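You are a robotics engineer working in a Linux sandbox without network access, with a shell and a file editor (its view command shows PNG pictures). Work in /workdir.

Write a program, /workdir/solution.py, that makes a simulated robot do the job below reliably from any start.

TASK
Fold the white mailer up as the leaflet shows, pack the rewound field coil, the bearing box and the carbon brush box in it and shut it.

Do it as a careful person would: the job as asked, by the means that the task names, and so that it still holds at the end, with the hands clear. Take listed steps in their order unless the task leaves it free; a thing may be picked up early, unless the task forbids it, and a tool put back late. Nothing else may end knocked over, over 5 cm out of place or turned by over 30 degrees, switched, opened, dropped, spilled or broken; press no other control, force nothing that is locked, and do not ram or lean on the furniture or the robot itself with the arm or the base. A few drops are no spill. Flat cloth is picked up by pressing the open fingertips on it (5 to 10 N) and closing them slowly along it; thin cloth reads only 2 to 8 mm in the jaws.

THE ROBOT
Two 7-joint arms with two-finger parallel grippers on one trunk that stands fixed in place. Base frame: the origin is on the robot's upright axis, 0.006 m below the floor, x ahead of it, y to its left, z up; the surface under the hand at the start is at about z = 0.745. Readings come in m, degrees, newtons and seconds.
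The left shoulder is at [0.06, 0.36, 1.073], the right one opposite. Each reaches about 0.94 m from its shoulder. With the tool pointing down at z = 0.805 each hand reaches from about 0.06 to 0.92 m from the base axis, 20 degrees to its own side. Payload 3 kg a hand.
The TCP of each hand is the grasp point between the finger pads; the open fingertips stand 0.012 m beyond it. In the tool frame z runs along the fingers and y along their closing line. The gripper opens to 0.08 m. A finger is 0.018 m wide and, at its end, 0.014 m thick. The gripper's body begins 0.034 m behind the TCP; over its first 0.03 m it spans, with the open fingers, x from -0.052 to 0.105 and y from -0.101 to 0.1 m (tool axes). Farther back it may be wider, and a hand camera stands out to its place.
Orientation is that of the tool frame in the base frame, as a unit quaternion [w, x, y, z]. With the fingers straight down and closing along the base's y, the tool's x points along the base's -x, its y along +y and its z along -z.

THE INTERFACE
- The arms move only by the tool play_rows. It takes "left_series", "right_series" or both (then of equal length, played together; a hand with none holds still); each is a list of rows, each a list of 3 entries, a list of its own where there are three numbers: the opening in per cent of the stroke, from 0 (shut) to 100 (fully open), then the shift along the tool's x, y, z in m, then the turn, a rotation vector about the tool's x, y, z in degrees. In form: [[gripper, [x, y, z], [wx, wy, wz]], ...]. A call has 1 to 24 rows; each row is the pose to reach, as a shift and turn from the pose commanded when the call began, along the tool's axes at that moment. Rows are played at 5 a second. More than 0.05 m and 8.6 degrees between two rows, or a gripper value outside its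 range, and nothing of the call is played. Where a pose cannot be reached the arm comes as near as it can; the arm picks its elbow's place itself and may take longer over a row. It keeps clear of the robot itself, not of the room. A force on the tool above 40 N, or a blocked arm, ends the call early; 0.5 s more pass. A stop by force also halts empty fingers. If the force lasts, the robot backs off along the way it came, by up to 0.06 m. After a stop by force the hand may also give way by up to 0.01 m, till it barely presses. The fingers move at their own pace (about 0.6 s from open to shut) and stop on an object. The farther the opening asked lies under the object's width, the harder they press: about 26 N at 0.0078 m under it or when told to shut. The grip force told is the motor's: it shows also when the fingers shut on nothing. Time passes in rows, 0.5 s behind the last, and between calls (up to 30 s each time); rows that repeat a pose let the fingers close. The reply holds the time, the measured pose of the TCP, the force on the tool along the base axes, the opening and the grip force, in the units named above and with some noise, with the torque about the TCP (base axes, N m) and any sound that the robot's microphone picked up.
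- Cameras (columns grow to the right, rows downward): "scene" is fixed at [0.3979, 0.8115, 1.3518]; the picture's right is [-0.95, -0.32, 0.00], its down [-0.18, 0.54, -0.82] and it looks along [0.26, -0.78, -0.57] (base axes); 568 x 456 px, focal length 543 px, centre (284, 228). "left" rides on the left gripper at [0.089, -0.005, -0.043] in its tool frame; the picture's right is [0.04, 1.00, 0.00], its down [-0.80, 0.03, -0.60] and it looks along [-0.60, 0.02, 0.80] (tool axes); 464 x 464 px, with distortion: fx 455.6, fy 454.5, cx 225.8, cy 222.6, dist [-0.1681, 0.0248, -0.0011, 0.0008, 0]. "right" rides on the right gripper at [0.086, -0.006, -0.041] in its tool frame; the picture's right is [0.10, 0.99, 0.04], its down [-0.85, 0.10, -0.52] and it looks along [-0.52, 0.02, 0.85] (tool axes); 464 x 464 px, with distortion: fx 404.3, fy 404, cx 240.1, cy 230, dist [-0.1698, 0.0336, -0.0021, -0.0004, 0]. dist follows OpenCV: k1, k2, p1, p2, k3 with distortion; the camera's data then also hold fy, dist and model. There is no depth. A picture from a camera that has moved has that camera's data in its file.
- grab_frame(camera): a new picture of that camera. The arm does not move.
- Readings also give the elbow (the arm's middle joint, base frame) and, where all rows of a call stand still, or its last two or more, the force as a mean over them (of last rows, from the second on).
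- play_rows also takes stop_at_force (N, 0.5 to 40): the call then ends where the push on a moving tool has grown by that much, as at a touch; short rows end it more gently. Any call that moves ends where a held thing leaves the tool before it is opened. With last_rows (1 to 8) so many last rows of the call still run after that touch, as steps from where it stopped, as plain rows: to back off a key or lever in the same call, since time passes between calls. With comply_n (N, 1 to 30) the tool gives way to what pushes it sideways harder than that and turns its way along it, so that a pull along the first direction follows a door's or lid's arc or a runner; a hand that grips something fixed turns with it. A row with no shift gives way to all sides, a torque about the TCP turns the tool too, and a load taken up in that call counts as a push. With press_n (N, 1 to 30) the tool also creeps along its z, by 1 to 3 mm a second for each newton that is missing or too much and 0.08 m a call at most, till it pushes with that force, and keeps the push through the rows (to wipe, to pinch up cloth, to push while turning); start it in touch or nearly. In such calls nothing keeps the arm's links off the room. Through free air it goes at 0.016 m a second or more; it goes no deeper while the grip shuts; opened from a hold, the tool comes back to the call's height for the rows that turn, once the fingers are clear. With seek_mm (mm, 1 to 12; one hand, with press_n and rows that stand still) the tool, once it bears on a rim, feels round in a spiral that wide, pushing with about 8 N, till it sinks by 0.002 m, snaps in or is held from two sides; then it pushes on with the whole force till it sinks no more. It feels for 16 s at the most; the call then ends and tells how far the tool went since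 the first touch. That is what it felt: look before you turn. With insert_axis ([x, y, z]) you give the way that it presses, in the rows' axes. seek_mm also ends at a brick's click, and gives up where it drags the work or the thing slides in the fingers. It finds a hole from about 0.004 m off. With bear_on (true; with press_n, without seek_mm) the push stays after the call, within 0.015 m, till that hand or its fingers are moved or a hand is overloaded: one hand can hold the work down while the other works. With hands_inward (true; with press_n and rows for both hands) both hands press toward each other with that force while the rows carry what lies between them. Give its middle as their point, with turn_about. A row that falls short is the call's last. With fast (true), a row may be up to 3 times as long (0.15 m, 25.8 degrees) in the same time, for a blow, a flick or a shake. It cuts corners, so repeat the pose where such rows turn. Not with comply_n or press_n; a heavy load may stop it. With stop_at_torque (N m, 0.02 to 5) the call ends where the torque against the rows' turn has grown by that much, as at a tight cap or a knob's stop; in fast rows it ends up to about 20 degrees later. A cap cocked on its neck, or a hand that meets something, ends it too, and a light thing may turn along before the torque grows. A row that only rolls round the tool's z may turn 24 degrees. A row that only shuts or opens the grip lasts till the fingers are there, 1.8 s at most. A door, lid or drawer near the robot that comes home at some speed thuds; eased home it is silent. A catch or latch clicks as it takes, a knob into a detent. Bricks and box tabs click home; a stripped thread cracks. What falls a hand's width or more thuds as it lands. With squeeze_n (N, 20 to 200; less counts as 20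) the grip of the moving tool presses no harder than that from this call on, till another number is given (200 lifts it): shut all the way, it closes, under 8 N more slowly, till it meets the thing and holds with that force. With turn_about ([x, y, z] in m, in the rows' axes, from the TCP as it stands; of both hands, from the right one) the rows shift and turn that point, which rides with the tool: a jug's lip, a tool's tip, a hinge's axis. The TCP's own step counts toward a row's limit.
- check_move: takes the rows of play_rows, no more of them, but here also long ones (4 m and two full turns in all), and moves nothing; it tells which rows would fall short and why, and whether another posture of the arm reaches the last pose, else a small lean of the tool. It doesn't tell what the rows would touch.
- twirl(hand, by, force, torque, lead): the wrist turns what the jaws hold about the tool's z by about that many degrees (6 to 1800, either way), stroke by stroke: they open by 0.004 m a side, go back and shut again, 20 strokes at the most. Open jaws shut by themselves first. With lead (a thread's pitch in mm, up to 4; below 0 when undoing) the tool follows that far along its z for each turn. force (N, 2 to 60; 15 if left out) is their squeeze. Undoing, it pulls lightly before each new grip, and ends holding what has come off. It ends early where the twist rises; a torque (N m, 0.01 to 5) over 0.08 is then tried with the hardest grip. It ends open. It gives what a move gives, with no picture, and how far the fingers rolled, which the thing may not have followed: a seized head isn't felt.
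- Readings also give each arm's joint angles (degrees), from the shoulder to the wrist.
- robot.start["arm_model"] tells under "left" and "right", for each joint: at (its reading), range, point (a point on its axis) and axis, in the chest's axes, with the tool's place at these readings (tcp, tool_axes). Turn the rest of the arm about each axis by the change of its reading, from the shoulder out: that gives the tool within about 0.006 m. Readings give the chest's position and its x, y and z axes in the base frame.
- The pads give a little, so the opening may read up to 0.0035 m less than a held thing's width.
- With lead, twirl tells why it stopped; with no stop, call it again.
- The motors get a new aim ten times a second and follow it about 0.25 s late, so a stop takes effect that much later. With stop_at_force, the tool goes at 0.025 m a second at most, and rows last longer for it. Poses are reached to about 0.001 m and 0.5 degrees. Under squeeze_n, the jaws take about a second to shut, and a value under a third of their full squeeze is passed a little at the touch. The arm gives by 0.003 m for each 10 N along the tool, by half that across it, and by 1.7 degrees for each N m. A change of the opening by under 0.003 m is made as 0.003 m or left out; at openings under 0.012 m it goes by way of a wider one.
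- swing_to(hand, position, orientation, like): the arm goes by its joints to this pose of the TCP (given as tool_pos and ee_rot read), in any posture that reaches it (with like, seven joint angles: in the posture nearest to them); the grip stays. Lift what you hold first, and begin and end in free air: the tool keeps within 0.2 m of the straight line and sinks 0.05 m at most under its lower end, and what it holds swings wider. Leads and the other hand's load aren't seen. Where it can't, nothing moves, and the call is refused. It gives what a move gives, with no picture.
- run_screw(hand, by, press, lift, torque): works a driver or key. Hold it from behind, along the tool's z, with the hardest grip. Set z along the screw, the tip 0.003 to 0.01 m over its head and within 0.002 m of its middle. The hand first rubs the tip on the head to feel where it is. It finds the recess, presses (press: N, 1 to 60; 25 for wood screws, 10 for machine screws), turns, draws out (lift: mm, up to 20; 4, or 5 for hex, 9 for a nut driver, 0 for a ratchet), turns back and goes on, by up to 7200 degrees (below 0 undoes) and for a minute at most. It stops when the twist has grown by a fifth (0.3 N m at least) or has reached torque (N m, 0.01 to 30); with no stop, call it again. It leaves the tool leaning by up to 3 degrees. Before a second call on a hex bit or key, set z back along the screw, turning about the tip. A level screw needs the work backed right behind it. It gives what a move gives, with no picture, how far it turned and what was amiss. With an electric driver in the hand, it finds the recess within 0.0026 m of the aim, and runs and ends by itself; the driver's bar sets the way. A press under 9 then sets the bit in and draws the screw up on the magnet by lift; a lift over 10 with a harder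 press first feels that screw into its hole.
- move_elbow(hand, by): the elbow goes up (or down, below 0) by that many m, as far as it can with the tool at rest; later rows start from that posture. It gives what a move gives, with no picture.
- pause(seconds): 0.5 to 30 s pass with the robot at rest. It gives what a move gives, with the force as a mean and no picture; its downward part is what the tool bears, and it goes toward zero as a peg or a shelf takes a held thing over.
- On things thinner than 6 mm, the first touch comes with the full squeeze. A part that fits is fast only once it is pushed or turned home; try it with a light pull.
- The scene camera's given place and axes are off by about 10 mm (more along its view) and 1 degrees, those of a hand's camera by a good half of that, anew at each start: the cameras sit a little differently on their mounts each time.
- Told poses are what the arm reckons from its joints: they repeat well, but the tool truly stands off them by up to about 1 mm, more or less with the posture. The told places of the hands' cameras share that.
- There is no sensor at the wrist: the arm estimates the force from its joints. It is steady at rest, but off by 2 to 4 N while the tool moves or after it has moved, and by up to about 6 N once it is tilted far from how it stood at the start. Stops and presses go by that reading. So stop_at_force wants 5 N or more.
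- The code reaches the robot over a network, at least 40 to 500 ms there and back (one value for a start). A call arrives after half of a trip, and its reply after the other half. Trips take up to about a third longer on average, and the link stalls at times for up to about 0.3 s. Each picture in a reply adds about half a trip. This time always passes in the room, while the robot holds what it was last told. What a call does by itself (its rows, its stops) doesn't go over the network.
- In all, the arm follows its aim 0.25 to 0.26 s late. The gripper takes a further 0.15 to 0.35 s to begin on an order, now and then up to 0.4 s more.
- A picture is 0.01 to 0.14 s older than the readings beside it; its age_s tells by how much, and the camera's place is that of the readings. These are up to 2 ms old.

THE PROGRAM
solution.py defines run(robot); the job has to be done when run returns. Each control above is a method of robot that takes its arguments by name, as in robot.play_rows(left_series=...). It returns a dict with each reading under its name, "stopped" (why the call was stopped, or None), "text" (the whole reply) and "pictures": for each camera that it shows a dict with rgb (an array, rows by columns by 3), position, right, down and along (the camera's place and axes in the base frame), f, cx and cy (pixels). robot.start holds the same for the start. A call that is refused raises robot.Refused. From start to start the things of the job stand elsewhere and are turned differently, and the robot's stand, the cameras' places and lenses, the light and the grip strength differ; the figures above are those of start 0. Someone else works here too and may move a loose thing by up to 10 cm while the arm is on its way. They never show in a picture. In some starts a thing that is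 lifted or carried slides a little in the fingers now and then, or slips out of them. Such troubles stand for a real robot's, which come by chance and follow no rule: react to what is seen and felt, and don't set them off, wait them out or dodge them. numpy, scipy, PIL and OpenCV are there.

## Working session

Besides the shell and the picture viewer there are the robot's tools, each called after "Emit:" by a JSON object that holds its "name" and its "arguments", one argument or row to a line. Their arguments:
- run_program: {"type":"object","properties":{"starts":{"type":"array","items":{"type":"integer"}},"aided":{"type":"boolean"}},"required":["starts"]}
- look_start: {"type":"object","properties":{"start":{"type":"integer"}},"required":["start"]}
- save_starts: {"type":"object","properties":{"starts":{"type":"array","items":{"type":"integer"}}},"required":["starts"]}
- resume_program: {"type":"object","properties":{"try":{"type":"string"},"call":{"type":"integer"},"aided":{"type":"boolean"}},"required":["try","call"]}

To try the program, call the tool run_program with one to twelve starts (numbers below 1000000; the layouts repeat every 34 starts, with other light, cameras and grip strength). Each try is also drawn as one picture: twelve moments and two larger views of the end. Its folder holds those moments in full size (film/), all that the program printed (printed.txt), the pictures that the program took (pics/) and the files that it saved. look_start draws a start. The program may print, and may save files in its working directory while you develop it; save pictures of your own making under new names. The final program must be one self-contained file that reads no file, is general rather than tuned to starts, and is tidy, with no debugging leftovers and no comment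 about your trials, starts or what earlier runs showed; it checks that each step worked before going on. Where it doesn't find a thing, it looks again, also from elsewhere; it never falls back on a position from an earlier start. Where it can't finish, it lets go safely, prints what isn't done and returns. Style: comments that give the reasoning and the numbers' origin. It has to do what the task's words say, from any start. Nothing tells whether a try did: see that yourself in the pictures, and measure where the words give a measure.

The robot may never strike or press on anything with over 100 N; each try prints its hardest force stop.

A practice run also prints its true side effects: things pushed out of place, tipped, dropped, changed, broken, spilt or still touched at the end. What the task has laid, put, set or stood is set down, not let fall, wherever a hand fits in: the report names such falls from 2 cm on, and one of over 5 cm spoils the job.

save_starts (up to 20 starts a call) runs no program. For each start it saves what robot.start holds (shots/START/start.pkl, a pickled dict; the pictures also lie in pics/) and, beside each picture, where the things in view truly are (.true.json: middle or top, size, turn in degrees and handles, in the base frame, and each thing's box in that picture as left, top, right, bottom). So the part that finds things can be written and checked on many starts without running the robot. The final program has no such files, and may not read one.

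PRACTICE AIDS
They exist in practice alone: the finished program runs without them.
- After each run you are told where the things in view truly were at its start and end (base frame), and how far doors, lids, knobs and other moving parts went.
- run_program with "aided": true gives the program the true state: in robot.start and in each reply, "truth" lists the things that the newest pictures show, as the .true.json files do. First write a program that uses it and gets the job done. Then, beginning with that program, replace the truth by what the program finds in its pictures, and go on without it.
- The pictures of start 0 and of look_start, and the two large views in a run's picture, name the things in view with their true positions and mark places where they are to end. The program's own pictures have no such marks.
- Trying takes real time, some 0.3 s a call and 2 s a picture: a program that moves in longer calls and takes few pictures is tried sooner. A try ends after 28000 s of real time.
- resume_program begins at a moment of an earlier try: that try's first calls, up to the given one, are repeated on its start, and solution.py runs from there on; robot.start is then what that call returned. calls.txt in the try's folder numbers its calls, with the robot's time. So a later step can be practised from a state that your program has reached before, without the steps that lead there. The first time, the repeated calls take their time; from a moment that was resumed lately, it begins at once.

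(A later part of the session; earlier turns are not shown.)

```bash
cd /workdir && cat src/4_move.py src/6_job.py
```

```text
# ---------------------------------------------------------------- moving the goods and the blank

NOTCH = np.array([151.0, 63.0])   # the inner corner between an ear and a side wall of the flat blank
CARRY = 45                        # fingertip height at which a held thing clears the others
GRIP_HEIGHT = 7                   # clears the card and leaves 9 mm or more of the goods between the pads


def upright(side, x, y, twist=0):
    """Fingers down and camera to the robot; close to its shoulder and far out, the hand has to lean."""
    return tool(90 - twist, 0, np.interp(stretch(side, x, y), (240, 330, 750, 860), (-25, 0, 0, 38)))


def distance_to(mask):
    """For each point of the bench map, how far the nearest one in `mask` is."""
    return 2 * ndimage.distance_transform_edt(~mask)


def best_point(cost):
    return BENCH_MAP[np.unravel_index(cost.argmin(), cost.shape)]


def feel_bench(arms, bare):
    """The height of the bench top, felt where the wood is bare all round."""
    x, y, _ = best_point(np.hypot(BENCH_MAP[..., 0], BENCH_MAP[..., 1] - 520) - 20 * np.minimum(distance_to(~bare), 70))
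    side = nearer_hand(x)
    arms.move_both({side: at((x, y, 32), tool(90)), -side: mirrored(ASIDE, -side)}, {side: 0}, over=150, hold=1)
    height = arms.feel_down(side, 64, step=1.5)
    arms.nudge(side, z=60)
    if height is None:
        raise Setback("the bench top was not felt")
    return height


def slide_blank(arms, blank, goal):
    """Two fingertips in opposite notches cage the blank, without squeezing it, and slide it toward
    `goal`.  The arms allow the line between them 70 degrees either way, so a large turn takes two goes."""
    yaw, wanted = yaw_of(blank), yaw_of(goal @ inverse(blank))
    choices = []
    for diagonal in ((1, 1), (1, -1)):
        line = wrapped(yaw + diagonal[1] * np.degrees(np.arctan2(*NOTCH[::-1])), 180)
        swing = np.clip(line + wanted, -70, 70) - line
        choices.append((abs(line) > 70, round(abs(wanted - swing)), abs(line - 20), swing, diagonal))
    *_, swing, diagonal = min(choices)
    right_corner = np.array(diagonal) * np.sign(blank[0, :2] @ (NOTCH * diagonal))
    half_tip = np.array([14, 9])

    def in_notch(side, T, gap, z):
        x, y, _ = apply(T, (*side * right_corner * (NOTCH + abs(T[:2, :2].T) @ half_tip + gap), 0))
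        return resting((x, y, z), upright(side, x, y))

    arms.move_both({side: [in_notch(side, blank, 14, z) for z in (50, 7)] for side in SIDES},
                   dict.fromkeys(SIDES, 0), over=120, hold=1)
    ride = {}
    for side in SIDES:
        felt = arms.feel_down(side, 10, step=1)   # None beyond the bench's edge
        if felt is not None and felt > 2:
            raise Setback("a fingertip came down on the card")
        ride[side] = (felt or 0) + 1.2
        arms.move(side, in_notch(side, blank, 14, ride[side]))
    arms.move_both({side: in_notch(side, blank, 2, ride[side]) for side in SIDES}, step=5)
    # Shifting comes first: only at the goal is there sure to be room for turning.
    way = apply(goal, BLANK_MIDDLE) - apply(blank, BLANK_MIDDLE)
    path = [shifted(blank, *way * t) for t in np.linspace(0, 1, 5)]
    path += [path[-1] @ about(BLANK_MIDDLE, "z", a) for a in np.linspace(0, swing, 2 + int(abs(swing) / 3))]
    arms.move_both({side: [in_notch(side, T, 2, ride[side]) for T in path] for side in SIDES}, step=12)
    arms.move_both({side: [in_notch(side, path[-1], 8, z) for z in (ride[side], 50)] for side in SIDES})


def pick_up(arms, name, place, crosswise):
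    """Take a thing across its width, or `crosswise` to that.  Returns the hand that holds it."""
    x, y, heading = place
    side = nearer_hand(x)
    _, length, width = GOODS[name]
    twist = wrapped(wrapped(heading + 90, 90 if length == width else 180) + 90 * crosswise, 180)
    opening = min((length if crosswise else width) + 26, OPEN)
    grip = resting((x, y, GRIP_HEIGHT), upright(side, x, y, twist), corners=tip_corners(width / 2))
    arms.move(side, [shifted(grip, z=70), shifted(grip, z=22)], opening, step=40, hold=1)
    if arms.move(side, grip, step=4, stop_at_force=7) and arms.height(side) > 12:
        raise Setback(f"a finger came down on something at the {name}")
    arms.move(side, None, 0, hold=4, squeeze_n=20)   # the gentlest grip, for the cartons' sake
    check_grip(arms, side, 12, length + 10, "the " + name)
    arms.nudge(side, z=CARRY - GRIP_HEIGHT, step=10)
    check_grip(arms, side, 12, length + 10, "the " + name)
    return side


def set_down(arms, side, name, spot_on):
    """Lower the held thing toward the pose `spot_on` till it stands, and let go of it."""
    check_grip(arms, side, 12, OPEN, "the " + name)
    arms.move(side, shifted(spot_on, z=22), hold=1)
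    arms.feel_down(side, 30, step=2)
    arms.jaws(side, arms.opening(side) + 8, squeeze_n=200)
    arms.move(side, arms.here(side) @ pose((0, 0, -70)), step=12)


def park(arms, side, name, x, y):
    standing = resting((x, y, GRIP_HEIGHT), upright(side, x, y))
    arms.move(side, shifted(standing, z=CARRY - GRIP_HEIGHT))
    set_down(arms, side, name, standing)


def place_in_row(end, width):
    """Where a thing of this width is to lie: in the middle of the mailer or at one `end`.  On the left
    the outer finger just has room; on the right the lid's wing comes down at x = 73."""
    return np.array([end * (66.5 - width / 2) - 2.5, -3])


def clear_of_lid(name, x, y, heading):
    """Whether the wings (at x = -82 and 73) and the tuck flap (y = -55) pass a thing that lies so."""
    _, length, width = GOODS[name]
    along, across = abs(cos_sin(heading)) @ ((length, width), (width, length)) / 2
    return -80 + along < x < 71 - along and y > -52 + across


def pack(arms, side, name, end):
    """The hand is longer than the box, so at an `end` it leans inward: that keeps its palm and the
    finger's root off the side wall."""
    standing = at((*place_in_row(end, arms.opening(side)), CARD + GRIP_HEIGHT + 4), tool(90, -13 * end))
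    # The thing stays low till it is beside the mailer and then goes over the side wall, in front of the lid.
    way_in = nearer_hand(arms.here(side)[0, 3])
    arms.move(side, [at((way_in * 260, -10, CARRY), tool(90)), at((way_in * 190, -10, 90), tool(90)),
                     shifted(standing, z=82)])
    set_down(arms, side, name, standing)


def drag(arms, start, end):
    """Close to a wall the fingers have no room round a thing, so they draw it away by its top."""
    side = nearer_hand(start[0])
    start = (start[0], min(start[1], 5))   # any farther back, the hand would come down on the lid
    R = tool(90, 13 * np.sign(end[0] - start[0]))
    arms.move(side, [resting((start[0], -10, 110), R), resting((*start, 70), R)], 0, over=ABOVE_ALL, hold=1)
    top = arms.feel_down(side, 58, step=2)   # it may lean on the wall
    if top is not None:
        arms.move(side, [resting((*place, top - 6 / STIFFNESS), R) for place in (start, end)], step=4, hold=1)
    arms.nudge(side, z=90, step=10)


# ---------------------------------------------------------------- the job

ATTEMPTS = 4


class Job:
    """Each step looks before it acts and raises Setback if it fails, so that it can be begun again."""

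    def __init__(self, robot):
        self.arms = Arms(robot)
        self.eyes = Eyes(self.arms)
        self.attempt = 0
        self.room = self.inland = None   # maps: how far it is to other people's things and to the bench's edge
        self.brink = self.goal = None    # where the mailer lies for its first fold and for the others
        self.free_ends = [RIGHT, LEFT, 0]

    def mailer(self):
        return inverse(self.eyes.bench) @ self.eyes.mailer

    def mailer_near(self, place, x, y, degrees):
        off = inverse(place) @ self.mailer()
        return abs(off[0, 3]) < x and abs(off[1, 3]) < y and abs(yaw_of(off)) < degrees

    def take_stock(self):
        eyes = self.eyes
        views = eyes.survey(250 + 50 * self.attempt)
        eyes.find_blank(views)
        eyes.calibrate(views)
        eyes.bench = shifted(eyes.bench, z=feel_bench(self.arms, eyes.bare_wood(views)[0]))
        eyes.calibrate(views)
        bare, edge = eyes.bare_wood(views)
        self.inland = apply(inverse(edge), BENCH_MAP)[..., 1]
        points = BENCH_MAP + (0, 0, GOODS_TOP)
        colours = eyes.colours(views, points)
        eyes.places = {name: spot(name, points, colours, eyes.wood) for name in GOODS}
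        ours = np.zeros(bare.shape, np.uint8)
        for *_, outline in PANELS.values():
            corners = apply(self.mailer(), np.pad(outline, ((0, 0), (0, 1))))
            cv2.fillConvexPoly(ours, np.int32((corners - BENCH_MAP[0, 0])[:, :2] / 2), 1)
        for places in eyes.places.values():
            for place in places[:1]:
                ours[np.linalg.norm(BENCH_MAP[..., :2] - place[:2], axis=-1) < 45] = 1
        self.room = distance_to(~bare & (distance_to(ours > 0) > 25) & (self.inland > 25))
        # First the front wall (124 from the middle) is to overhang by 30.  Then all lies on the
        # bench again, as near to the middle of the arms' reach as the edge allows.
        self.brink = edge @ pose((50, 94, 0))
        self.goal = flat_pose(0, edge[1, 3] + np.interp(edge[1, 3], (290, 400, 460), (160, 130, 105)), 3)

    def in_the_way(self, points):
        """How deep these points lie in the space that the blank and the hands will sweep."""
        start, end = (apply(T, BLANK_MIDDLE) for T in (self.mailer(), self.brink))
        x, y, _ = np.moveaxis(abs(apply(inverse(self.goal), points)), -1, 0)
        return np.max([300 - np.linalg.norm(points - middle, axis=-1) for middle in np.linspace(start, end, 5)]
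                      + [np.minimum(410 - x, 170 - y), 335 - x], axis=0)

    def clear_away(self, name):
        """If the thing is in the way, put it on the nearest free spot that the same hand reaches."""
        places = self.eyes.places
        place = self.eyes.find(name)
        if self.in_the_way(np.array([*place[:2], 0])) < 5:
            return
        side = nearer_hand(place[0])
        shortfalls = [self.in_the_way(BENCH_MAP) + 5, (120 - self.room) / 2, 2 * (55 - self.inland),
                      stretch(side, BENCH_MAP[..., 0], BENCH_MAP[..., 1]) - 750, -side * BENCH_MAP[..., 0]]
        shortfalls += [90 - np.linalg.norm(BENCH_MAP[..., :2] - other[:2], axis=-1)
                       for key in GOODS if key != name for other in places[key][:1]]
        x, y, _ = best_point(np.linalg.norm(BENCH_MAP[..., :2] - place[:2], axis=-1) + 30 * np.maximum(shortfalls, 0).sum(0))
        pick_up(self.arms, name, place, self.attempt == 2)
        places[name].insert(0, np.array([x, y]))
        park(self.arms, side, name, x, y)

    def square_blank(self):
        eyes = self.eyes
        for _ in range(4):
            eyes.find_blank(eyes.views_from(eyes.bench, [pose((250, 380, 500), tool(55, 0, -7))]))
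            if self.mailer_near(self.brink, 20, 10, 4):
                eyes.calibrate(eyes.views_from(eyes.mailer, [pose((120, -110, 330), tool(115, 10, -8)),
                                                             pose((240, -70, 350), tool(60, 0, -8)),
                                                             pose((170, 60, 330), tool(5))]))
                return eyes.watch()
            slide_blank(self.arms, self.mailer(), self.brink)
        raise Setback("the blank does not follow the fingers")

    def fold(self, action, expected):
        """Make a fold and see that it stays.  Free creases come to rest within 20 degrees of the
        `expected` angles, and locked ones within 8."""
        hidden = {name: angle for name, angle in expected.items() if angle == HIDDEN}

        def stays(*guesses):
            self.eyes.watch(expected, *guesses)
            return all(self.eyes.angles[name] > angle - (8 if angle == UPRIGHT else 20)
                       for name, angle in expected.items() if name not in hidden)

        undone = {name: 0 if name in hidden else self.eyes.angles[name] for name in expected}
        if not (self.attempt and stays(undone)):
            action()
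            if not stays():
                raise Setback("it did not stay folded")
        self.eyes.angles |= hidden

    def front(self):
        if not self.mailer_near(self.brink, 40, 14, 6):
            self.square_blank()
        fold_front(self.arms)

    def back(self):
        fold_back(self.arms, self.eyes.bench @ self.goal)
        self.eyes.mailer = self.arms.frame

    def in_place(self, action, *arguments):
        """Before the action, fetch the mailer back by its front wall if it has been shoved off."""
        arms, eyes = self.arms, self.eyes
        if not self.mailer_near(self.goal, 40, 25, 10):
            grip = pinch_front_wall(arms, LEFT, min(eyes.angles["front"], UPRIGHT))
            arms.frame = eyes.mailer = eyes.bench @ self.goal
            arms.move(LEFT, grip, step=10)
            arms.let_go()
            eyes.watch()
        action(arms, eyes.angles, *arguments)

    def first_side(self, arms, angles):
        if angles["front"] < 63:   # a crease stays anywhere within 13 degrees; this is too low to be caught
            push_front_in(arms)
            self.eyes.watch()
        lock_first_side(arms, self.eyes.angles)

    def put_in(self, name):
        """Look and act till the thing is seen to lie well.  If it slips on the way, it may land anywhere."""
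        arms, eyes = self.arms, self.eyes
        for _ in range(5):
            place = eyes.find(name)
            lies = inverse(self.mailer()) @ flat_pose(*place)
            x, y, heading = *lies[:2, 3], yaw_of(lies)
            if over_floor(lies[:3, 3]):
                end = round(x / 55)
                if clear_of_lid(name, x, y, heading):
                    self.free_ends = [free for free in self.free_ends if free != end]
                    return
                eyes.watch()
                drag(arms, (x, y), place_in_row(end, 60))
            elif abs(x) < 210 and abs(y) < 40:
                eyes.watch()
                drag(arms, (x, y), (np.sign(x) * 260, -20))
            else:
                side = pick_up(arms, name, place, self.attempt == 2)
                middle = self.mailer()[:2, 3]
                eyes.places[name] = [place, (place[:2] + middle) / 2, middle]
                arms.frame = eyes.mailer
                pack(arms, side, name, self.free_ends[0])
                eyes.places[name].reverse()
        raise Setback("it does not lie well in the mailer")

    def shut(self):
        shut = {"lid": UPRIGHT} | dict.fromkeys(["tuck", ("wing", LEFT), ("wing", RIGHT)], HIDDEN)
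        self.eyes.watch(*[shut, dict.fromkeys(shut, 0)] * bool(self.attempt))
        self.in_place(shut_lid)
        self.eyes.watch(shut)
        if self.eyes.angles["lid"] < UPRIGHT - 8:
            raise Setback("it has sprung up again")

    def steps(self):
        """In the leaflet's order.  The angles are those at which the creases come to rest."""
        def locked(side):
            inside = [(name, side) for name in ("top", "inner", "front ear", "back ear")]
            return dict.fromkeys(["front", "back", ("outer", side)], UPRIGHT) | dict.fromkeys(inside, HIDDEN)

        def fold(expected, *action):
            return partial(self.fold, partial(self.in_place, *action), expected)

        yield "finding the blank", self.take_stock
        for name in GOODS:
            yield f"making room where the {name} lies", partial(self.clear_away, name)
        yield "laying the blank square", self.square_blank
        yield "folding the front wall up", partial(self.fold, self.front, {"front": 67})
        yield "folding the back wall up", partial(self.fold, self.back, {"back": 61})
        for side in (RIGHT, LEFT):
            yield f"folding the {NAME[side]} ears in", fold({("front ear", side): 70, ("back ear", side): 70}, fold_ears, side)
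        yield "creasing the right wall", fold({("outer", RIGHT): 45, "front": 68}, crease_first_side)
        yield "locking the right wall", fold(locked(RIGHT), self.first_side)
        yield "locking the left wall", fold(locked(LEFT), lock_second_side)
        for name in GOODS:
            yield f"packing the {name}", partial(self.put_in, name)
        yield "shutting the lid", self.shut

    def carry_out(self, what, step):
        for self.attempt in range(ATTEMPTS):
            try:
                step()
                return True
            except Setback as setback:
                print(f"While {what}: {setback}")
                self.arms.let_go()
        return False


def run(robot):
    job = Job(robot)
    steps = list(job.steps())
    while steps and job.carry_out(*steps[0]):
        steps.pop(0)
    print("Not done: " + ", ".join(what for what, _ in steps) if steps else "The mailer is folded, packed and shut.")
```

```bash
cd /workdir && cat src/3_sight.py; cat dev/aid.py; cat rg sm lf drop dev/ed.py
```

```text
# ---------------------------------------------------------------- pictures

class View:
    """A hand camera's picture, as the logarithm of its colours, and the camera's told pose."""

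    def __init__(self, side, picture, hand, width):
        self.side, self.lens = side, picture
        axes = np.array([picture[axis] for axis in ("right", "down", "along")]).T
        self.told = self.camera = pose(1000 * np.array(picture["position"]), axes)
        self.log = np.log(cv2.GaussianBlur(np.float32(picture["rgb"]), (0, 0), 0.7) + 10)
        # The hand's own fingers are blanked out, with 8 mm to spare for the camera's error.
        hidden = np.zeros(self.log.shape[:2], np.uint8)
        for sign in SIDES:
            finger = [(x, sign * (width / 2 + y), z) for x in (-17, 17) for y, z in
                      ((-8, TIP + 8), (22, TIP + 8), (-8, -20), (34, -20))]
            cv2.fillConvexPoly(hidden, cv2.convexHull(np.int32(self.pixels(hand, finger))), 1)
        self.log[hidden > 0] = np.nan

    def correct(self, error):
        self.camera = self.told @ pose(error[:3], turn(error[3:], 1))

    def pixels(self, frame, points):
        local = apply(inverse(self.camera) @ frame, points)
        depth = np.maximum(local[..., 2], 1)
        x, y = local[..., 0] / depth, local[..., 1] / depth
        k1, k2, p1, p2, k3 = self.lens.get("dist", np.zeros(5))
        r = np.minimum(x * x + y * y, 1.2)   # far outside the picture the formula would fold back
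        gain = 1 + k1 * r + k2 * r ** 2 + k3 * r ** 3 + 2 * p1 * np.clip(y, -1, 1) + 2 * p2 * np.clip(x, -1, 1)
        return np.stack([self.lens["f"] * (x * gain + p2 * r) + self.lens["cx"],
                         self.lens.get("fy", self.lens["f"]) * (y * gain + p1 * r) + self.lens["cy"]], -1)

    def at_pixels(self, pixels):
        """Log colours at a table of pixels; NaN where the picture shows nothing."""
        return cv2.remap(self.log, np.float32(pixels), None, cv2.INTER_LINEAR, borderValue=(np.nan,) * 3)

    def colours(self, frame, points):
        return self.at_pixels(self.pixels(frame, points))


def grid(x0, x1, y0, y1, pitch, z=0):
    x, y = np.meshgrid(np.arange(x0, x1, pitch), np.arange(y0, y1, pitch))
    return np.stack([x, y, 0 * x + z], -1)


def median(values):
    """Median over the first axis of whatever was seen; NaN where nothing was."""
    return np.ma.median(np.ma.masked_invalid(values), axis=0).filled(np.nan)


# ---------------------------------------------------------------- fitting the mailer to pictures

# Wood lacks blue.  Taking off most of the red makes this measure nearly blind to shade.
PALENESS = np.float32([-0.7, 0, 1])
HIDDEN = 90   # the angle of a panel that is folded away, and so is not looked for


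class Edges:
    """Points on those edges of the mailer that a view shows.  `free` ones stand against the
    background; the others are creases, or edges in front of more card."""

    def __init__(self, view, frame, angles):
        self.view = view
        frames = np.array(list(panel_frames(angles).values()))
        self.eye = apply(inverse(frame), view.camera[:3, 3])
        owner, flat, along, outward = OUTLINE
        turns = frames[owner, :3, :3]
        points = np.einsum("nij,nj->ni", turns, flat) + frames[owner, :3, 3]
        # The cut edges are brown, so the white ends with the face that is turned to the camera.
        facing = np.sign(((self.eye - points) * turns[:, :, 2]).sum(1, keepdims=True)) * CARD / 2
        flat, points = flat + facing * (0, 0, 1), points + facing * turns[:, :, 2]
        across = np.cross(points - self.eye, np.einsum("nij,nj->ni", turns, along))
        across /= np.linalg.norm(across, axis=1, keepdims=True)
        across *= np.sign(np.einsum("ni,nij,nj->n", across, turns, outward))[:, None]
        within, beside, beyond = (self.depths(frames, points + d * across) for d in (-1.5, 3, 7))
        for depths in (within, beside):
            depths[owner, np.arange(len(owner))] = np.inf
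        free = np.isinf(beyond.min(0))
        parallel = abs(np.einsum("ni,ni->n", frames[beyond.argmin(0), :3, 2], turns[:, :, 2])) > 0.9
        keep = ((within.min(0) > -2) & (beyond.min(0) > -15) & (np.isinf(beside.min(0)) == free)
                & ~(parallel & (beyond.min(0) < 20)))
        self.owner, self.flat, self.points, self.across = owner[keep], flat[keep], points[keep], across[keep]
        self.free = free[keep]
        self.pixels = view.pixels(frame, self.points)
        self.normals = view.pixels(frame, self.points + self.across) - self.pixels
        self.normals /= np.linalg.norm(self.normals, axis=1, keepdims=True) + 1e-9

    def depths(self, frames, points):
        """How far behind each point its line of sight meets each panel; infinite if it misses."""
        depths = []
        for T, (_, _, _, outline) in zip(frames, PANELS.values()):
            eye, rays = apply(inverse(T), self.eye), (points - self.eye) @ T[:3, :3]
            t = (CARD / 2 - eye[2]) / (rays[:, 2] + 1e-9)
            normals = outward_normals(outline)
            hit = ((eye + t[:, None] * rays)[:, :2] @ normals.T < (outline * normals).sum(1) + 1).all(1)
            depths.append(np.where(hit & (t > 0), (t - 1) * np.linalg.norm(rays, axis=1), np.inf))
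        return np.array(depths)

    def strengths(self, reach):
        """Offsets across the edges, in pixels, and how much of an edge each of them shows."""
        offsets = np.arange(-reach - 1.5, reach + 1.6, 0.5)
        colours = self.view.at_pixels(self.pixels[:, None] + offsets[:, None] * self.normals[:, None])
        drop = colours[:, :-6] - colours[:, 6:]
        # Against the bench, blue drops by 0.4 and more; card on card differs by about 0.15.
        outer = np.minimum(drop[..., 2] / 0.4, drop @ PALENESS / 0.12)
        return offsets[3:-3], np.where(self.free[:, None], np.maximum(outer, 0), abs(drop[..., 1]) / 0.15)


def agreement(views, frame, angles, reach):
    """For each edge point in sight: from -1 if the pictures show no edge near it to 1 if they do."""
    best = np.concatenate([Edges(view, frame, angles).strengths(reach)[1].max(1) for view in views])
    return 2 * np.minimum(best[np.isfinite(best)], 1) - 1


def merit(views, frame, angles):
    """How much of the pictures this state of the mailer explains, beyond chance."""
    return sum(agreement(views, frame, angles, 3) - 0.2)


def search_mailer(views, frame, angles, xs, ys, yaws):
    """Of these shifts and turns of `frame`, the one that has most card just inside the mailer's
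    outline and least just outside."""
    shifts = np.array([(x, y, 0) for x in xs for y in ys])
    band = 0.7 * (xs[1] - xs[0])
    scores = np.zeros((len(yaws), len(shifts)))
    for view in views:
        edges = Edges(view, frame, angles)
        steady = edges.free & (edges.points[:, 2] < 70)   # the open lid sways too much to go by
        points, across = edges.points[steady][::3], edges.across[steady][::3]
        for score, yaw in zip(scores, yaws):
            inside, outside = (view.colours(frame, shifts[:, None] + (points + d * across) @ turn("z", yaw).T)
                               for d in (-band, band))
            score += np.nansum(np.clip((inside - outside) @ PALENESS, -0.3, 0.3), axis=1)
    yaw, shift = np.unravel_index(scores.argmax(), scores.shape)
    return frame @ flat_pose(*shifts[shift, :2], yaws[yaw])


def fit_mailer(views, frame, angles, reaches, creases=(), errors=None):
    """Draw the model's edges onto the nearest ones in the pictures, by shifting and turning the
    mailer, by bending `creases` and, if they are given, by changing the cameras' `errors`."""
    for reach in reaches:
        found = []
        for view in views:
            edges = Edges(view, frame, angles)
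            offsets, strengths = edges.strengths(reach)
            strengths = np.nan_to_num(strengths) * (1 - 0.4 * (offsets / (reach + 2)) ** 2)
            found.append((edges, offsets[strengths.argmax(1)], np.minimum(strengths.max(1), 1)))

        def changed(p):
            bent = {name: angles.get(name, 0) + d for name, d in zip(creases, p[3:])}
            moved = errors and {side: errors[side] + d for side, d in zip(SIDES, p[-12:].reshape(2, 6))}
            return frame @ flat_pose(*p[:3]), {**angles, **bent}, moved

        def misfit(p):
            new_frame, new_angles, new_errors = changed(p)
            frames = np.array(list(panel_frames(new_angles).values()))
            terms = [p / 30]
            for edges, offset, weight in found:
                if errors:
                    edges.view.correct(new_errors[edges.view.side])
                T = frames[edges.owner]
                pixels = edges.view.pixels(new_frame, np.einsum("nij,nj->ni", T[:, :3, :3], edges.flat) + T[:, :3, 3])
                miss = ((pixels - edges.pixels) * edges.normals).sum(1) - offset
                terms.append(weight * miss / np.sqrt(1 + (2 * miss / reach) ** 2))   # strays count little
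            # The cameras are said to be off by about 5 mm and half a degree.
            return np.concatenate(terms + [3 * e / np.repeat((5, 0.5), 3) for e in (new_errors or {}).values()])

        best = least_squares(misfit, np.zeros(3 + len(creases) + 12 * bool(errors)), method="lm").x
        misfit(best)
        frame, angles, errors = changed(best)
    return frame, angles, errors


def read_mailer(views, frame, angles, guess, shifts):
    """The mailer's frame and angles.  Creases in `guess` may stand anyhow; other half folded ones
    may have swayed; flat and locked ones stay as they were."""
    angles = angles | guess
    frame = search_mailer(views, frame, angles, shifts, shifts, shifts / 3)
    loose = [name for name in PANELS if 0 < angles[name] < 80 or guess.get(name, HIDDEN) != HIDDEN]
    for name in loose:
        trials = range(111, -1, -3) if name in guess else angles[name] + np.arange(-18, 19, 3)
        angles = max((angles | {name: angle} for angle in trials), key=partial(merit, views, frame))
    return fit_mailer(views, frame, angles, (6, 4, 3, 2), loose)[:2]


# ---------------------------------------------------------------- finding the goods

# name: (weights on log red, green and blue, each row of which has to come out high; length; width).
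# The weights set the thing off from wood and card; the coil's second row rules out plain red.
GOODS = {"rewound field coil": ([(1, -0.9, -0.25), (0, 2.5, -2.5)], 50, 42),
         "bearing box": ([(-1, 0, 1)], 45, 45),
         "carbon brush box": ([(-0.3, 1.8, -1)], 55, 34)}
GOODS_TOP = 16


def morph(image, how, size, shape=cv2.MORPH_ELLIPSE):
    return cv2.morphologyEx(np.float32(image), how, cv2.getStructuringElement(shape, (int(size) | 1,) * 2))


def spot(name, points, colours, wood):
    """Blobs of this thing's colour and size in a map, best first, as (x, y, heading of the length)."""
    weights, length, width = GOODS[name]
    mm = 1 / (points[0, 1, 0] - points[0, 0, 0])
    likeness = np.fmax((colours @ np.transpose(weights)).min(-1), max(min(weights @ wood), 0))
    likeness = morph(cv2.GaussianBlur(likeness, (0, 0), mm), cv2.MORPH_CLOSE, 26 * mm)   # fills print and tapes
    likeness -= morph(likeness, cv2.MORPH_OPEN, 70 * mm, cv2.MORPH_RECT)                 # drops larger things
    core = morph(likeness, cv2.MORPH_OPEN, 22 * mm)                                      # drops thinner ones
    found = []
    while core.max() > 0.05:
        peak = np.unravel_index(core.argmax(), core.shape)
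        labels = ndimage.label(morph(likeness > core[peak] / 2, cv2.MORPH_OPEN, 9 * mm) + (core >= core[peak]))[0]
        blob = labels == labels[peak]
        (x, y), size, heading = cv2.minAreaRect(np.float32(points[blob][:, :2]))
        misfit = max(abs(max(size) - length - 3), abs(min(size) - width - 2))   # a side face shows too
        if misfit < 16:
            found.append((core[peak] * (1 - misfit / 20), (x, y, heading + 90 * (size[1] > size[0]))))
        core[morph(blob, cv2.MORPH_DILATE, 30 * mm) > 0] = 0
    return [np.array(place) for _, place in sorted(found, reverse=True)]


# ---------------------------------------------------------------- looking

SHOULDER = (360, 60)   # the right one, in the bench frame
BENCH_MAP = grid(-700, 700, 200, 1000, 2)


def stretch(side, x, y):
    return np.hypot(x - side * SHOULDER[0], y - SHOULDER[1])


def nearer_hand(x):
    return RIGHT if x > 0 else LEFT


class Eyes:
    """What the hand cameras have found out about the bench, the mailer and the goods."""

    def __init__(self, arms):
        self.arms = arms
        self.errors = {side: np.zeros(6) for side in SIDES}
        self.bench = BENCH   # till its true height has been felt
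        self.mailer, self.angles = None, dict.fromkeys(PANELS, 0)
        self.white = self.wood = None
        self.places = {}

    def view(self, side):
        picture = self.arms.call("grab_frame", camera=NAME[side])["pictures"][NAME[side]]
        view = View(side, picture, self.arms.measured(side), self.arms.opening(side))
        view.correct(self.errors[side])
        return view

    def views_from(self, frame, poses):
        self.arms.frame = frame
        views = []
        for T in poses:
            self.arms.move_both({side: mirrored(T, side) for side in SIDES}, dict.fromkeys(SIDES, OPEN),
                                over=ABOVE_ALL, hold=1)
            views += [self.view(side) for side in SIDES]
            self.arms.unwind()
        return views

    def survey(self, x=250):
        """Three views from each hand, which together cover all of the bench that is within reach."""
        return self.views_from(self.bench, [pose((x, 380, 500), tool(camera, 0, -7)) for camera in (120, 85, 45)])

    def colours(self, views, points):
        """The bench from above, with the card as white."""
        return median([view.colours(self.bench, points) - self.white[view.side] for view in views])

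    def find_blank(self, views):
        rough = search_mailer(views, self.bench, {}, np.arange(-400, 401, 20), np.arange(340, 821, 20),
                              np.arange(0, 360, 6))
        self.mailer = fit_mailer(views, rough, {}, (16, 10, 6, 3))[0]

    def calibrate(self, views):
        """The flat blank serves as a target: it tells how the cameras really sit, and their colour casts."""
        self.mailer[2, 3] = self.bench[2, 3]
        self.mailer, _, self.errors = fit_mailer(views, self.mailer, {}, (16, 10, 6, 3, 2), (), self.errors)
        self.white = {side: median(np.vstack([view.colours(self.mailer, grid(-220, 220, -50, 50, 10)).reshape(-1, 3)
                                              for view in views if view.side == side])) for side in SIDES}
        colours = self.colours(views, BENCH_MAP[::4, ::4])
        self.wood = median(colours[colours[..., 0] - colours[..., 2] > 0.2])

    def bare_wood(self, views):
        """Where the map shows the bench's own hue, and a frame on its front edge, ahead of the robot."""
        hue, wood = np.diff(self.colours(views, BENCH_MAP)), np.diff(self.wood)
        bare = np.linalg.norm(hue - wood, axis=-1) < 0.55 * np.linalg.norm(wood)
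        bare = morph(morph(bare, cv2.MORPH_CLOSE, 3), cv2.MORPH_OPEN, 7) > 0
        x, y, _ = BENCH_MAP[1:][bare[1:] & ~bare[:-1] & np.isfinite(hue[:-1, :, 0])].T
        slopes, offsets = np.linspace(-0.25, 0.25, 101), np.arange(200, 600, 6)
        votes = np.array([np.histogram(y - slope * x, offsets)[0] for slope in slopes])
        slope, offset = np.unravel_index(votes.argmax(), votes.shape)
        return bare, flat_pose(0, offsets[offset] + 3, np.degrees(np.arctan(slopes[slope])))

    def look_at(self, name, x, y):
        """Look down on a place from 350 mm; where the thing lies, if it is within 150 mm of there."""
        side = nearer_hand(x)
        self.arms.frame = self.bench
        # The camera looks 35 degrees ahead of the fingers; far out, the wrist cannot undo all of that.
        R = tool(90, 0, np.interp(stretch(side, x, y), (600, 750, 850), (-25, -5, 15)))
        self.arms.move_both({side: at((x, y, GOODS_TOP), R, (-110, 0, 245)), -side: mirrored(ASIDE, -side)},
                            {side: OPEN}, over=ABOVE_ALL, hold=1)
        self.arms.unwind()
        points = grid(x - 180, x + 180, y - 180, y + 180, 1, GOODS_TOP)
        colours = self.colours([self.view(side)], points)
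        shaded = over_floor(apply(inverse(self.mailer) @ self.bench, points)) & np.isfinite(colours[..., 1])
        if shaded.any():
            colours[shaded] -= np.median(colours[shaded, 1])   # as bright as if the floor had full light
        return next(iter(spot(name, points, colours, self.wood)), None)

    def likely_places(self, name):
        yield from self.places.get(name, [])[:3]
        for x in (250, 400):
            points = BENCH_MAP + (0, 0, GOODS_TOP)
            yield from spot(name, points, self.colours(self.survey(x), points), self.wood)[:3]

    def find(self, name):
        for x, y, *_ in self.likely_places(name):
            place = self.look_at(name, x, y) if stretch(nearer_hand(x), x, y) < 900 else None
            if place is not None:
                self.places[name] = [place]
                return place
        raise Setback(f"the {name} is nowhere to be seen")

    def watch(self, *guesses):
        """Look at the mailer from both ends, and update its place and angles.  A guess names the
        creases that the last step has bent, with their likely angles; the best one is taken."""
        for T in (pose((170, -30, 310), tool(20, 5)), pose((200, -90, 420), tool(40))):
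            views = self.views_from(self.mailer, [T])
            for shifts in (np.arange(-16, 17, 4), np.arange(-130, 131, 10)):   # it may have been shoved
                fits = [read_mailer(views, self.mailer, self.angles, guess, shifts) for guess in guesses or [{}]]
                best = max(fits, key=lambda fit: merit(views, *fit))
                if agreement(views, *best, 2).mean() > 0.4:
                    self.mailer, self.angles = best
                    self.arms.frame = self.mailer
                    return
        raise Setback("the mailer does not look as it should")


"""development harness: logs every move (with the truth when aided) and every watch"""
import core,time,sys,pickle,traceback,builtins
from core import *
LONG={'front wall':'front','back wall':'back','lid':'lid','tuck flap':'tuck'}; SH={'front':'F','back':'B','lid':'L','tuck':'T','floor':'_'}
for s in SIDES:
    for a,k,b in (('front ear','front ear','fe'),('back ear','back ear','be'),('outer wall','outer','o'),('wall top','top','t'),('inner wall','inner','i'),('lid wing','wing','w')):
        LONG[NAME[s]+' '+a]=(k,s); SH[k,s]=NAME[s][0]+b
class S: n=0; ang={}; shown={}; box=None; things={}; log=[]; watches=[]; fresh=set(); cheat=False; job=None; states={}; finds=[]
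def out(*a):
    with open('out.txt','a') as f: builtins.print(*a,file=f)
def both(*a): out('##',*a); builtins.print(*a)
core.print=both
f=lambda v,d=0:','.join(f'{round(float(x),d)+0.:.{d}f}' for x in v)
def absorb(truth):
    T={t['name']:t for t in truth}; S.things.update(T)
    a={LONG[n[13:]]:t['now'] for n,t in T.items() if 'now' in t and n[13:] in LONG}
    if 'white mailer' in T:
        A=[(0,0,1.5)]; B=[T['white mailer']['centre']]
        for n,p in {'front wall':(0,-61.5),'back wall':(0,61.5),'left outer wall':(-98,0),'right outer wall':(98,0)}.items():
            if 'white mailer '+n in T: A.append((*p,1.5)); B.append(T['white mailer '+n]['pivot'])
        A=np.array(A); B=np.array(B)*1000
        R=turn('z',T['white mailer']['yaw']) if np.linalg.matrix_rank(A-A.mean(0))<2 else Rotation.align_vectors(B-B.mean(0),A-A.mean(0))[0].as_matrix()
        S.box=pose(B.mean(0)-R@A.mean(0),R)
        for k,sg in (('front',-1),('back',1)):
            for side in ('left','right'):
                t=T.get(f'white mailer {side} {k} ear')
                if t and k not in a: v=R.T@t['axis']*(sg if side=='left' else -sg); a[k]=np.degrees(np.arctan2(v[2],sg*v[1]))
    S.ang.update(a); S.fresh|=set(a)
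Arms.tip=lambda a,side:apply(inverse(a.frame)@a.measured(side),(0,0,TIP))
_call=Arms.call
def call(a,control,**k):
    old=a.reading; r=_call(a,control,**k); S.n+=1
    if control=='swing_to': h=k['hand']; out('   ~',S.n,h,f(old[h+'_joint angles']),'>',f(r[h+'_joint angles']),f(1000*(np.array(r[h+'_tool_pos'])-k['position']),1))
    if 'truth' in r: absorb(r['truth'])
    x={p:q for p,q in r.items() if ('out of reach' in p or p in('stopped','heard')) and q}
    if x and 'as was asked' not in str(x): out('   !',S.n,str(x)[:200],*([f(r[NAME[s]+'_joint angles']) for s in SIDES] if 'reach' in str(x) else []))
    return r
Arms.call=call
_play=Arms.play
def play(a,rows,options):
    try: return _play(a,rows,options)
    finally:
        fr=[x for x in traceback.extract_stack() if x.name not in('play','move','move_both','nudge','jaws','feel_down')][-1]
        o=f'{S.n} {fr.name}:{fr.lineno%100}'
        for s in SIDES:
            if s in rows or np.linalg.norm(a.force(s)-S.shown.get(('F',s),0))>5: S.shown['F',s]=a.force(s); o+=f' {NAME[s][0].upper()}[{f(a.tip(s))} F{f(a.force(s))} g{a.opening(s):.1f}'+(f'/{g:.0f}N' if (g:=a.reading[NAME[s]+'_gripper_force'])>1.5 else '')+']'
        if S.box is not None and S.job.eyes.mailer is not None:
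            D=inverse(S.job.eyes.mailer)@S.box; b=f'{f(D[:3,3])}/{f(turn_vector(D[:3,:3]))}'
            if b!=S.shown.get('box'): o+=' box '+b; S.shown['box']=b
            ch={k:v for k,v in S.ang.items() if abs(v-S.shown.get(k,0))>2.4}; S.shown.update(ch); o+=' '+' '.join(f'{SH[k]}={v:.0f}' for k,v in ch.items())
        out(o); S.log.append(dict(n=S.n,told=dict(a.told),width=dict(a.width),frame=a.frame,box=S.box,ang=dict(S.ang),meas={s:a.measured(s) for s in SIDES},w={s:a.opening(s) for s in SIDES},q={s:a.reading[NAME[s]+'_joint angles'] for s in SIDES}))
Arms.play=play
_view=Eyes.view
def view(e,side):
    v=_view(e,side); v.args=(side,v.lens,e.arms.measured(side),e.arms.opening(side)); v.err=e.errors[side].copy(); S.last=v; return v
Eyes.view=view
_vf=Eyes.views_from
def vf(e,*a): S.views=_vf(e,*a); return S.views
Eyes.views_from=vf
_watch=Eyes.watch
def watch(e,*g):
    before=(e.mailer.copy(),dict(e.angles)); j=S.job; t=time.process_time()
    try: _watch(e,*g)
    finally:
        S.watches.append(dict(n=S.n,views=[(v.args,v.err) for v in S.views],before=before,guesses=g,box=S.box,ang=dict(S.ang),white=e.white,wood=e.wood,after=(e.mailer,dict(e.angles))))
        D=inverse(before[0])@e.mailer; o=f'== {S.n} watch q{agreement(S.views,e.mailer,e.angles,2).mean():.2f} {time.process_time()-t:.0f}s moved {f(D[:2,3])},{turn_vector(D[:3,:3])[2]:.0f}d'
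        if S.box is not None: D=inverse(e.mailer)@S.box; o+=f' err {f(D[:3,3],1)}/{turn_vector(D[:3,:3])[2]:.1f}'
        out(o,' '.join(f'{SH[k]}={v:.0f}'+(f'({S.ang[k]:.0f})' if abs(S.ang.get(k,v)-v)>4 else '') for k,v in e.angles.items() if abs(v-before[1][k])>4 or abs(S.ang.get(k,v)-v)>4))
    S.states[S.n]=pickle.dumps(({k:v for k,v in vars(e).items() if k!='arms'},{k:v for k,v in vars(j).items() if k not in('arms','eyes')},e.arms.told,e.arms.width,e.arms.frame,S.ang,S.shown))
Eyes.watch=watch
_cal=Eyes.calibrate
def cal(e,views):
    r=_cal(e,views); B=inverse(e.bench)@e.mailer; o=f'== {S.n} calibrate at {f(B[:2,3])},{turn_vector(B[:3,:3])[2]:.0f}d'
    if S.box is not None: D=inverse(e.mailer)@S.box; o+=f' err {f(D[:3,3],1)}/{turn_vector(D[:3,:3])[2]:.1f}'
    out(o); return r
Eyes.calibrate=cal
_look=Eyes.look_at
def look(e,name,x,y):
    p=_look(e,name,x,y); o=f'== {S.n} look {name.split()[1]} {p if p is None else f(p)}'; t=S.things.get(name)
    if t and p is not None: o+=f' err {f(p[:2]-apply(inverse(e.bench),np.array(t["centre"])*1000)[:2])},{wrapped(p[2]-t["yaw"]-90,90):.0f}d'
    S.finds.append((name,x,y,S.last.args,S.last.err,e.bench,e.white,e.wood,t)); out(o); return p
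Eyes.look_at=look
_init=Job.__init__
def init(j,robot): _init(j,robot); S.job=j
Job.__init__=init
def guarded(fn):
    try: fn()
    finally: pickle.dump(dict(log=S.log,watches=S.watches,states=S.states,finds=S.finds),open('log.pkl','wb'))
def resume(robot,folder,call):
    j=Job(robot); E,J,j.arms.told,j.arms.width,j.arms.frame,S.ang,S.shown=pickle.loads(pickle.load(open(f'/workdir/runs/{folder}/log.pkl','rb'))['states'][call])
    vars(j.eyes).update(E); vars(j).update(J); j.arms.frame=j.eyes.mailer; S.n=call; return j
def resume_mid(robot,folder,watch_folder,watch_call,call):
    """resume between watches: job state from an earlier watch, arm aims from the move log"""
    j=resume(robot,watch_folder,watch_call); r=[r for r in pickle.load(open(f'/workdir/runs/{folder}/log.pkl','rb'))['log'] if r['n']==call][-1]
    S.n=call; S.ang=r['ang']; S.box=r['box']; j.arms.frame=r['frame']; j.arms.told=r.get('told',r['meas']); j.arms.width=r.get('width',r['w']); return j
#!/bin/bash
# ./rg folder from to
awk -v a=$2 -v b=$3 '{k=($1 ~ /^[0-9]+$/)?$1:$2; if (k ~ /^[0-9]+$/) c=k+0; if (c>=a && c<=b) print}' /workdir/runs/$1/out.txt | cut -c1-210
#!/bin/bash
# summary of the last N runs
for d in $(ls -d /workdir/runs/*/ | sort -V | tail -${1:-1}); do echo $d; grep "watch\|^##\|^   !" $d/out.txt | grep -v "held thing" | cut -c1-230; done
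#!/bin/bash
# filtered log of the last N runs (default 1)
for d in $(ls -d /workdir/runs/*/ | sort -V | tail -${1:-1}); do echo $d; grep -v "views_from\|set_down\|pick_up\|park\|look_at\|slide_b\|feel_b" $d/out.txt | awk -v n=${2:-0} '{k=($1 ~ /^[0-9]+$/)?$1:$2; if (k !~ /^[0-9]+$/ || k+0>=n) print}'; done
#!/bin/bash
# ./drop folder call x1 x2 x3 : dev only, lets each good go once at that x (mailer frame)
cat > /workdir/solution.py <<F
import sys; sys.path.insert(0,'/workdir/dev')
import core, aid
from core import *
def run(robot):
    j=aid.resume(robot,'$1',$2)
    X=dict(zip(GOODS,($3,$4,$5))); real=core.pack
    def pack(arms,side,name,end):
        x=X.pop(name,None)
        if x is None: return real(arms,side,name,end)
        w=nearer_hand(arms.here(side)[0,3])
        arms.move(side,[at((w*260,-10,CARRY),tool(90)),at((w*190,-10,90),tool(90)),at((x,-8,92),tool(90,-6*end))])
        arms.jaws(side,70); raise Setback('dev drop')
    core.pack=pack
    aid.guarded(lambda:all(j.carry_out(*s) for s in list(j.steps())[12:]))
F
/workdir/build
def sub(p,*pairs):
    p='/workdir/src/'+p; s=open(p).read()
    for a,b in pairs:
        assert a in s,(p,a); s=s.replace(a,b)
    open(p,'w').write(s)
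def between(p,a,b,new):
    p='/workdir/src/'+p; s=open(p).read(); i=s.index(a); j=s.index(b,i) if b else len(s); open(p,'w').write(s[:i]+new+s[j:])
```

```bash
cd /workdir && ls runs | tail -12; for s in 37 41 43; do grep -n "==" runs/088_start$s/printed.txt | tail -8; done; cat dev/flap.py
```

```text
087_start21
087_start22
087_start42
087_start51
088_start34
088_start35
088_start36
088_start37
088_start38
088_start39
088_start41
088_start43
import sys,pickle,glob; sys.path.insert(0,'/workdir/dev')
from core import *
for d in sys.argv[1:]:
    L=pickle.load(open(d+'/log.pkl','rb'))['log']; o=d.split('/')[-1]
    for r in L:
        if r['ang'].get('tuck',0)>99 and r['w'][-1]<40:
            D=inverse(r['frame'])@r['box']; a=r['ang']
            o+=f" | w{r['w'][-1]:.0f} T{a['tuck']:.0f} L{a['lid']:.0f} B{a['back']:.0f} y{D[1,3]:.0f}"
    print(o)
```

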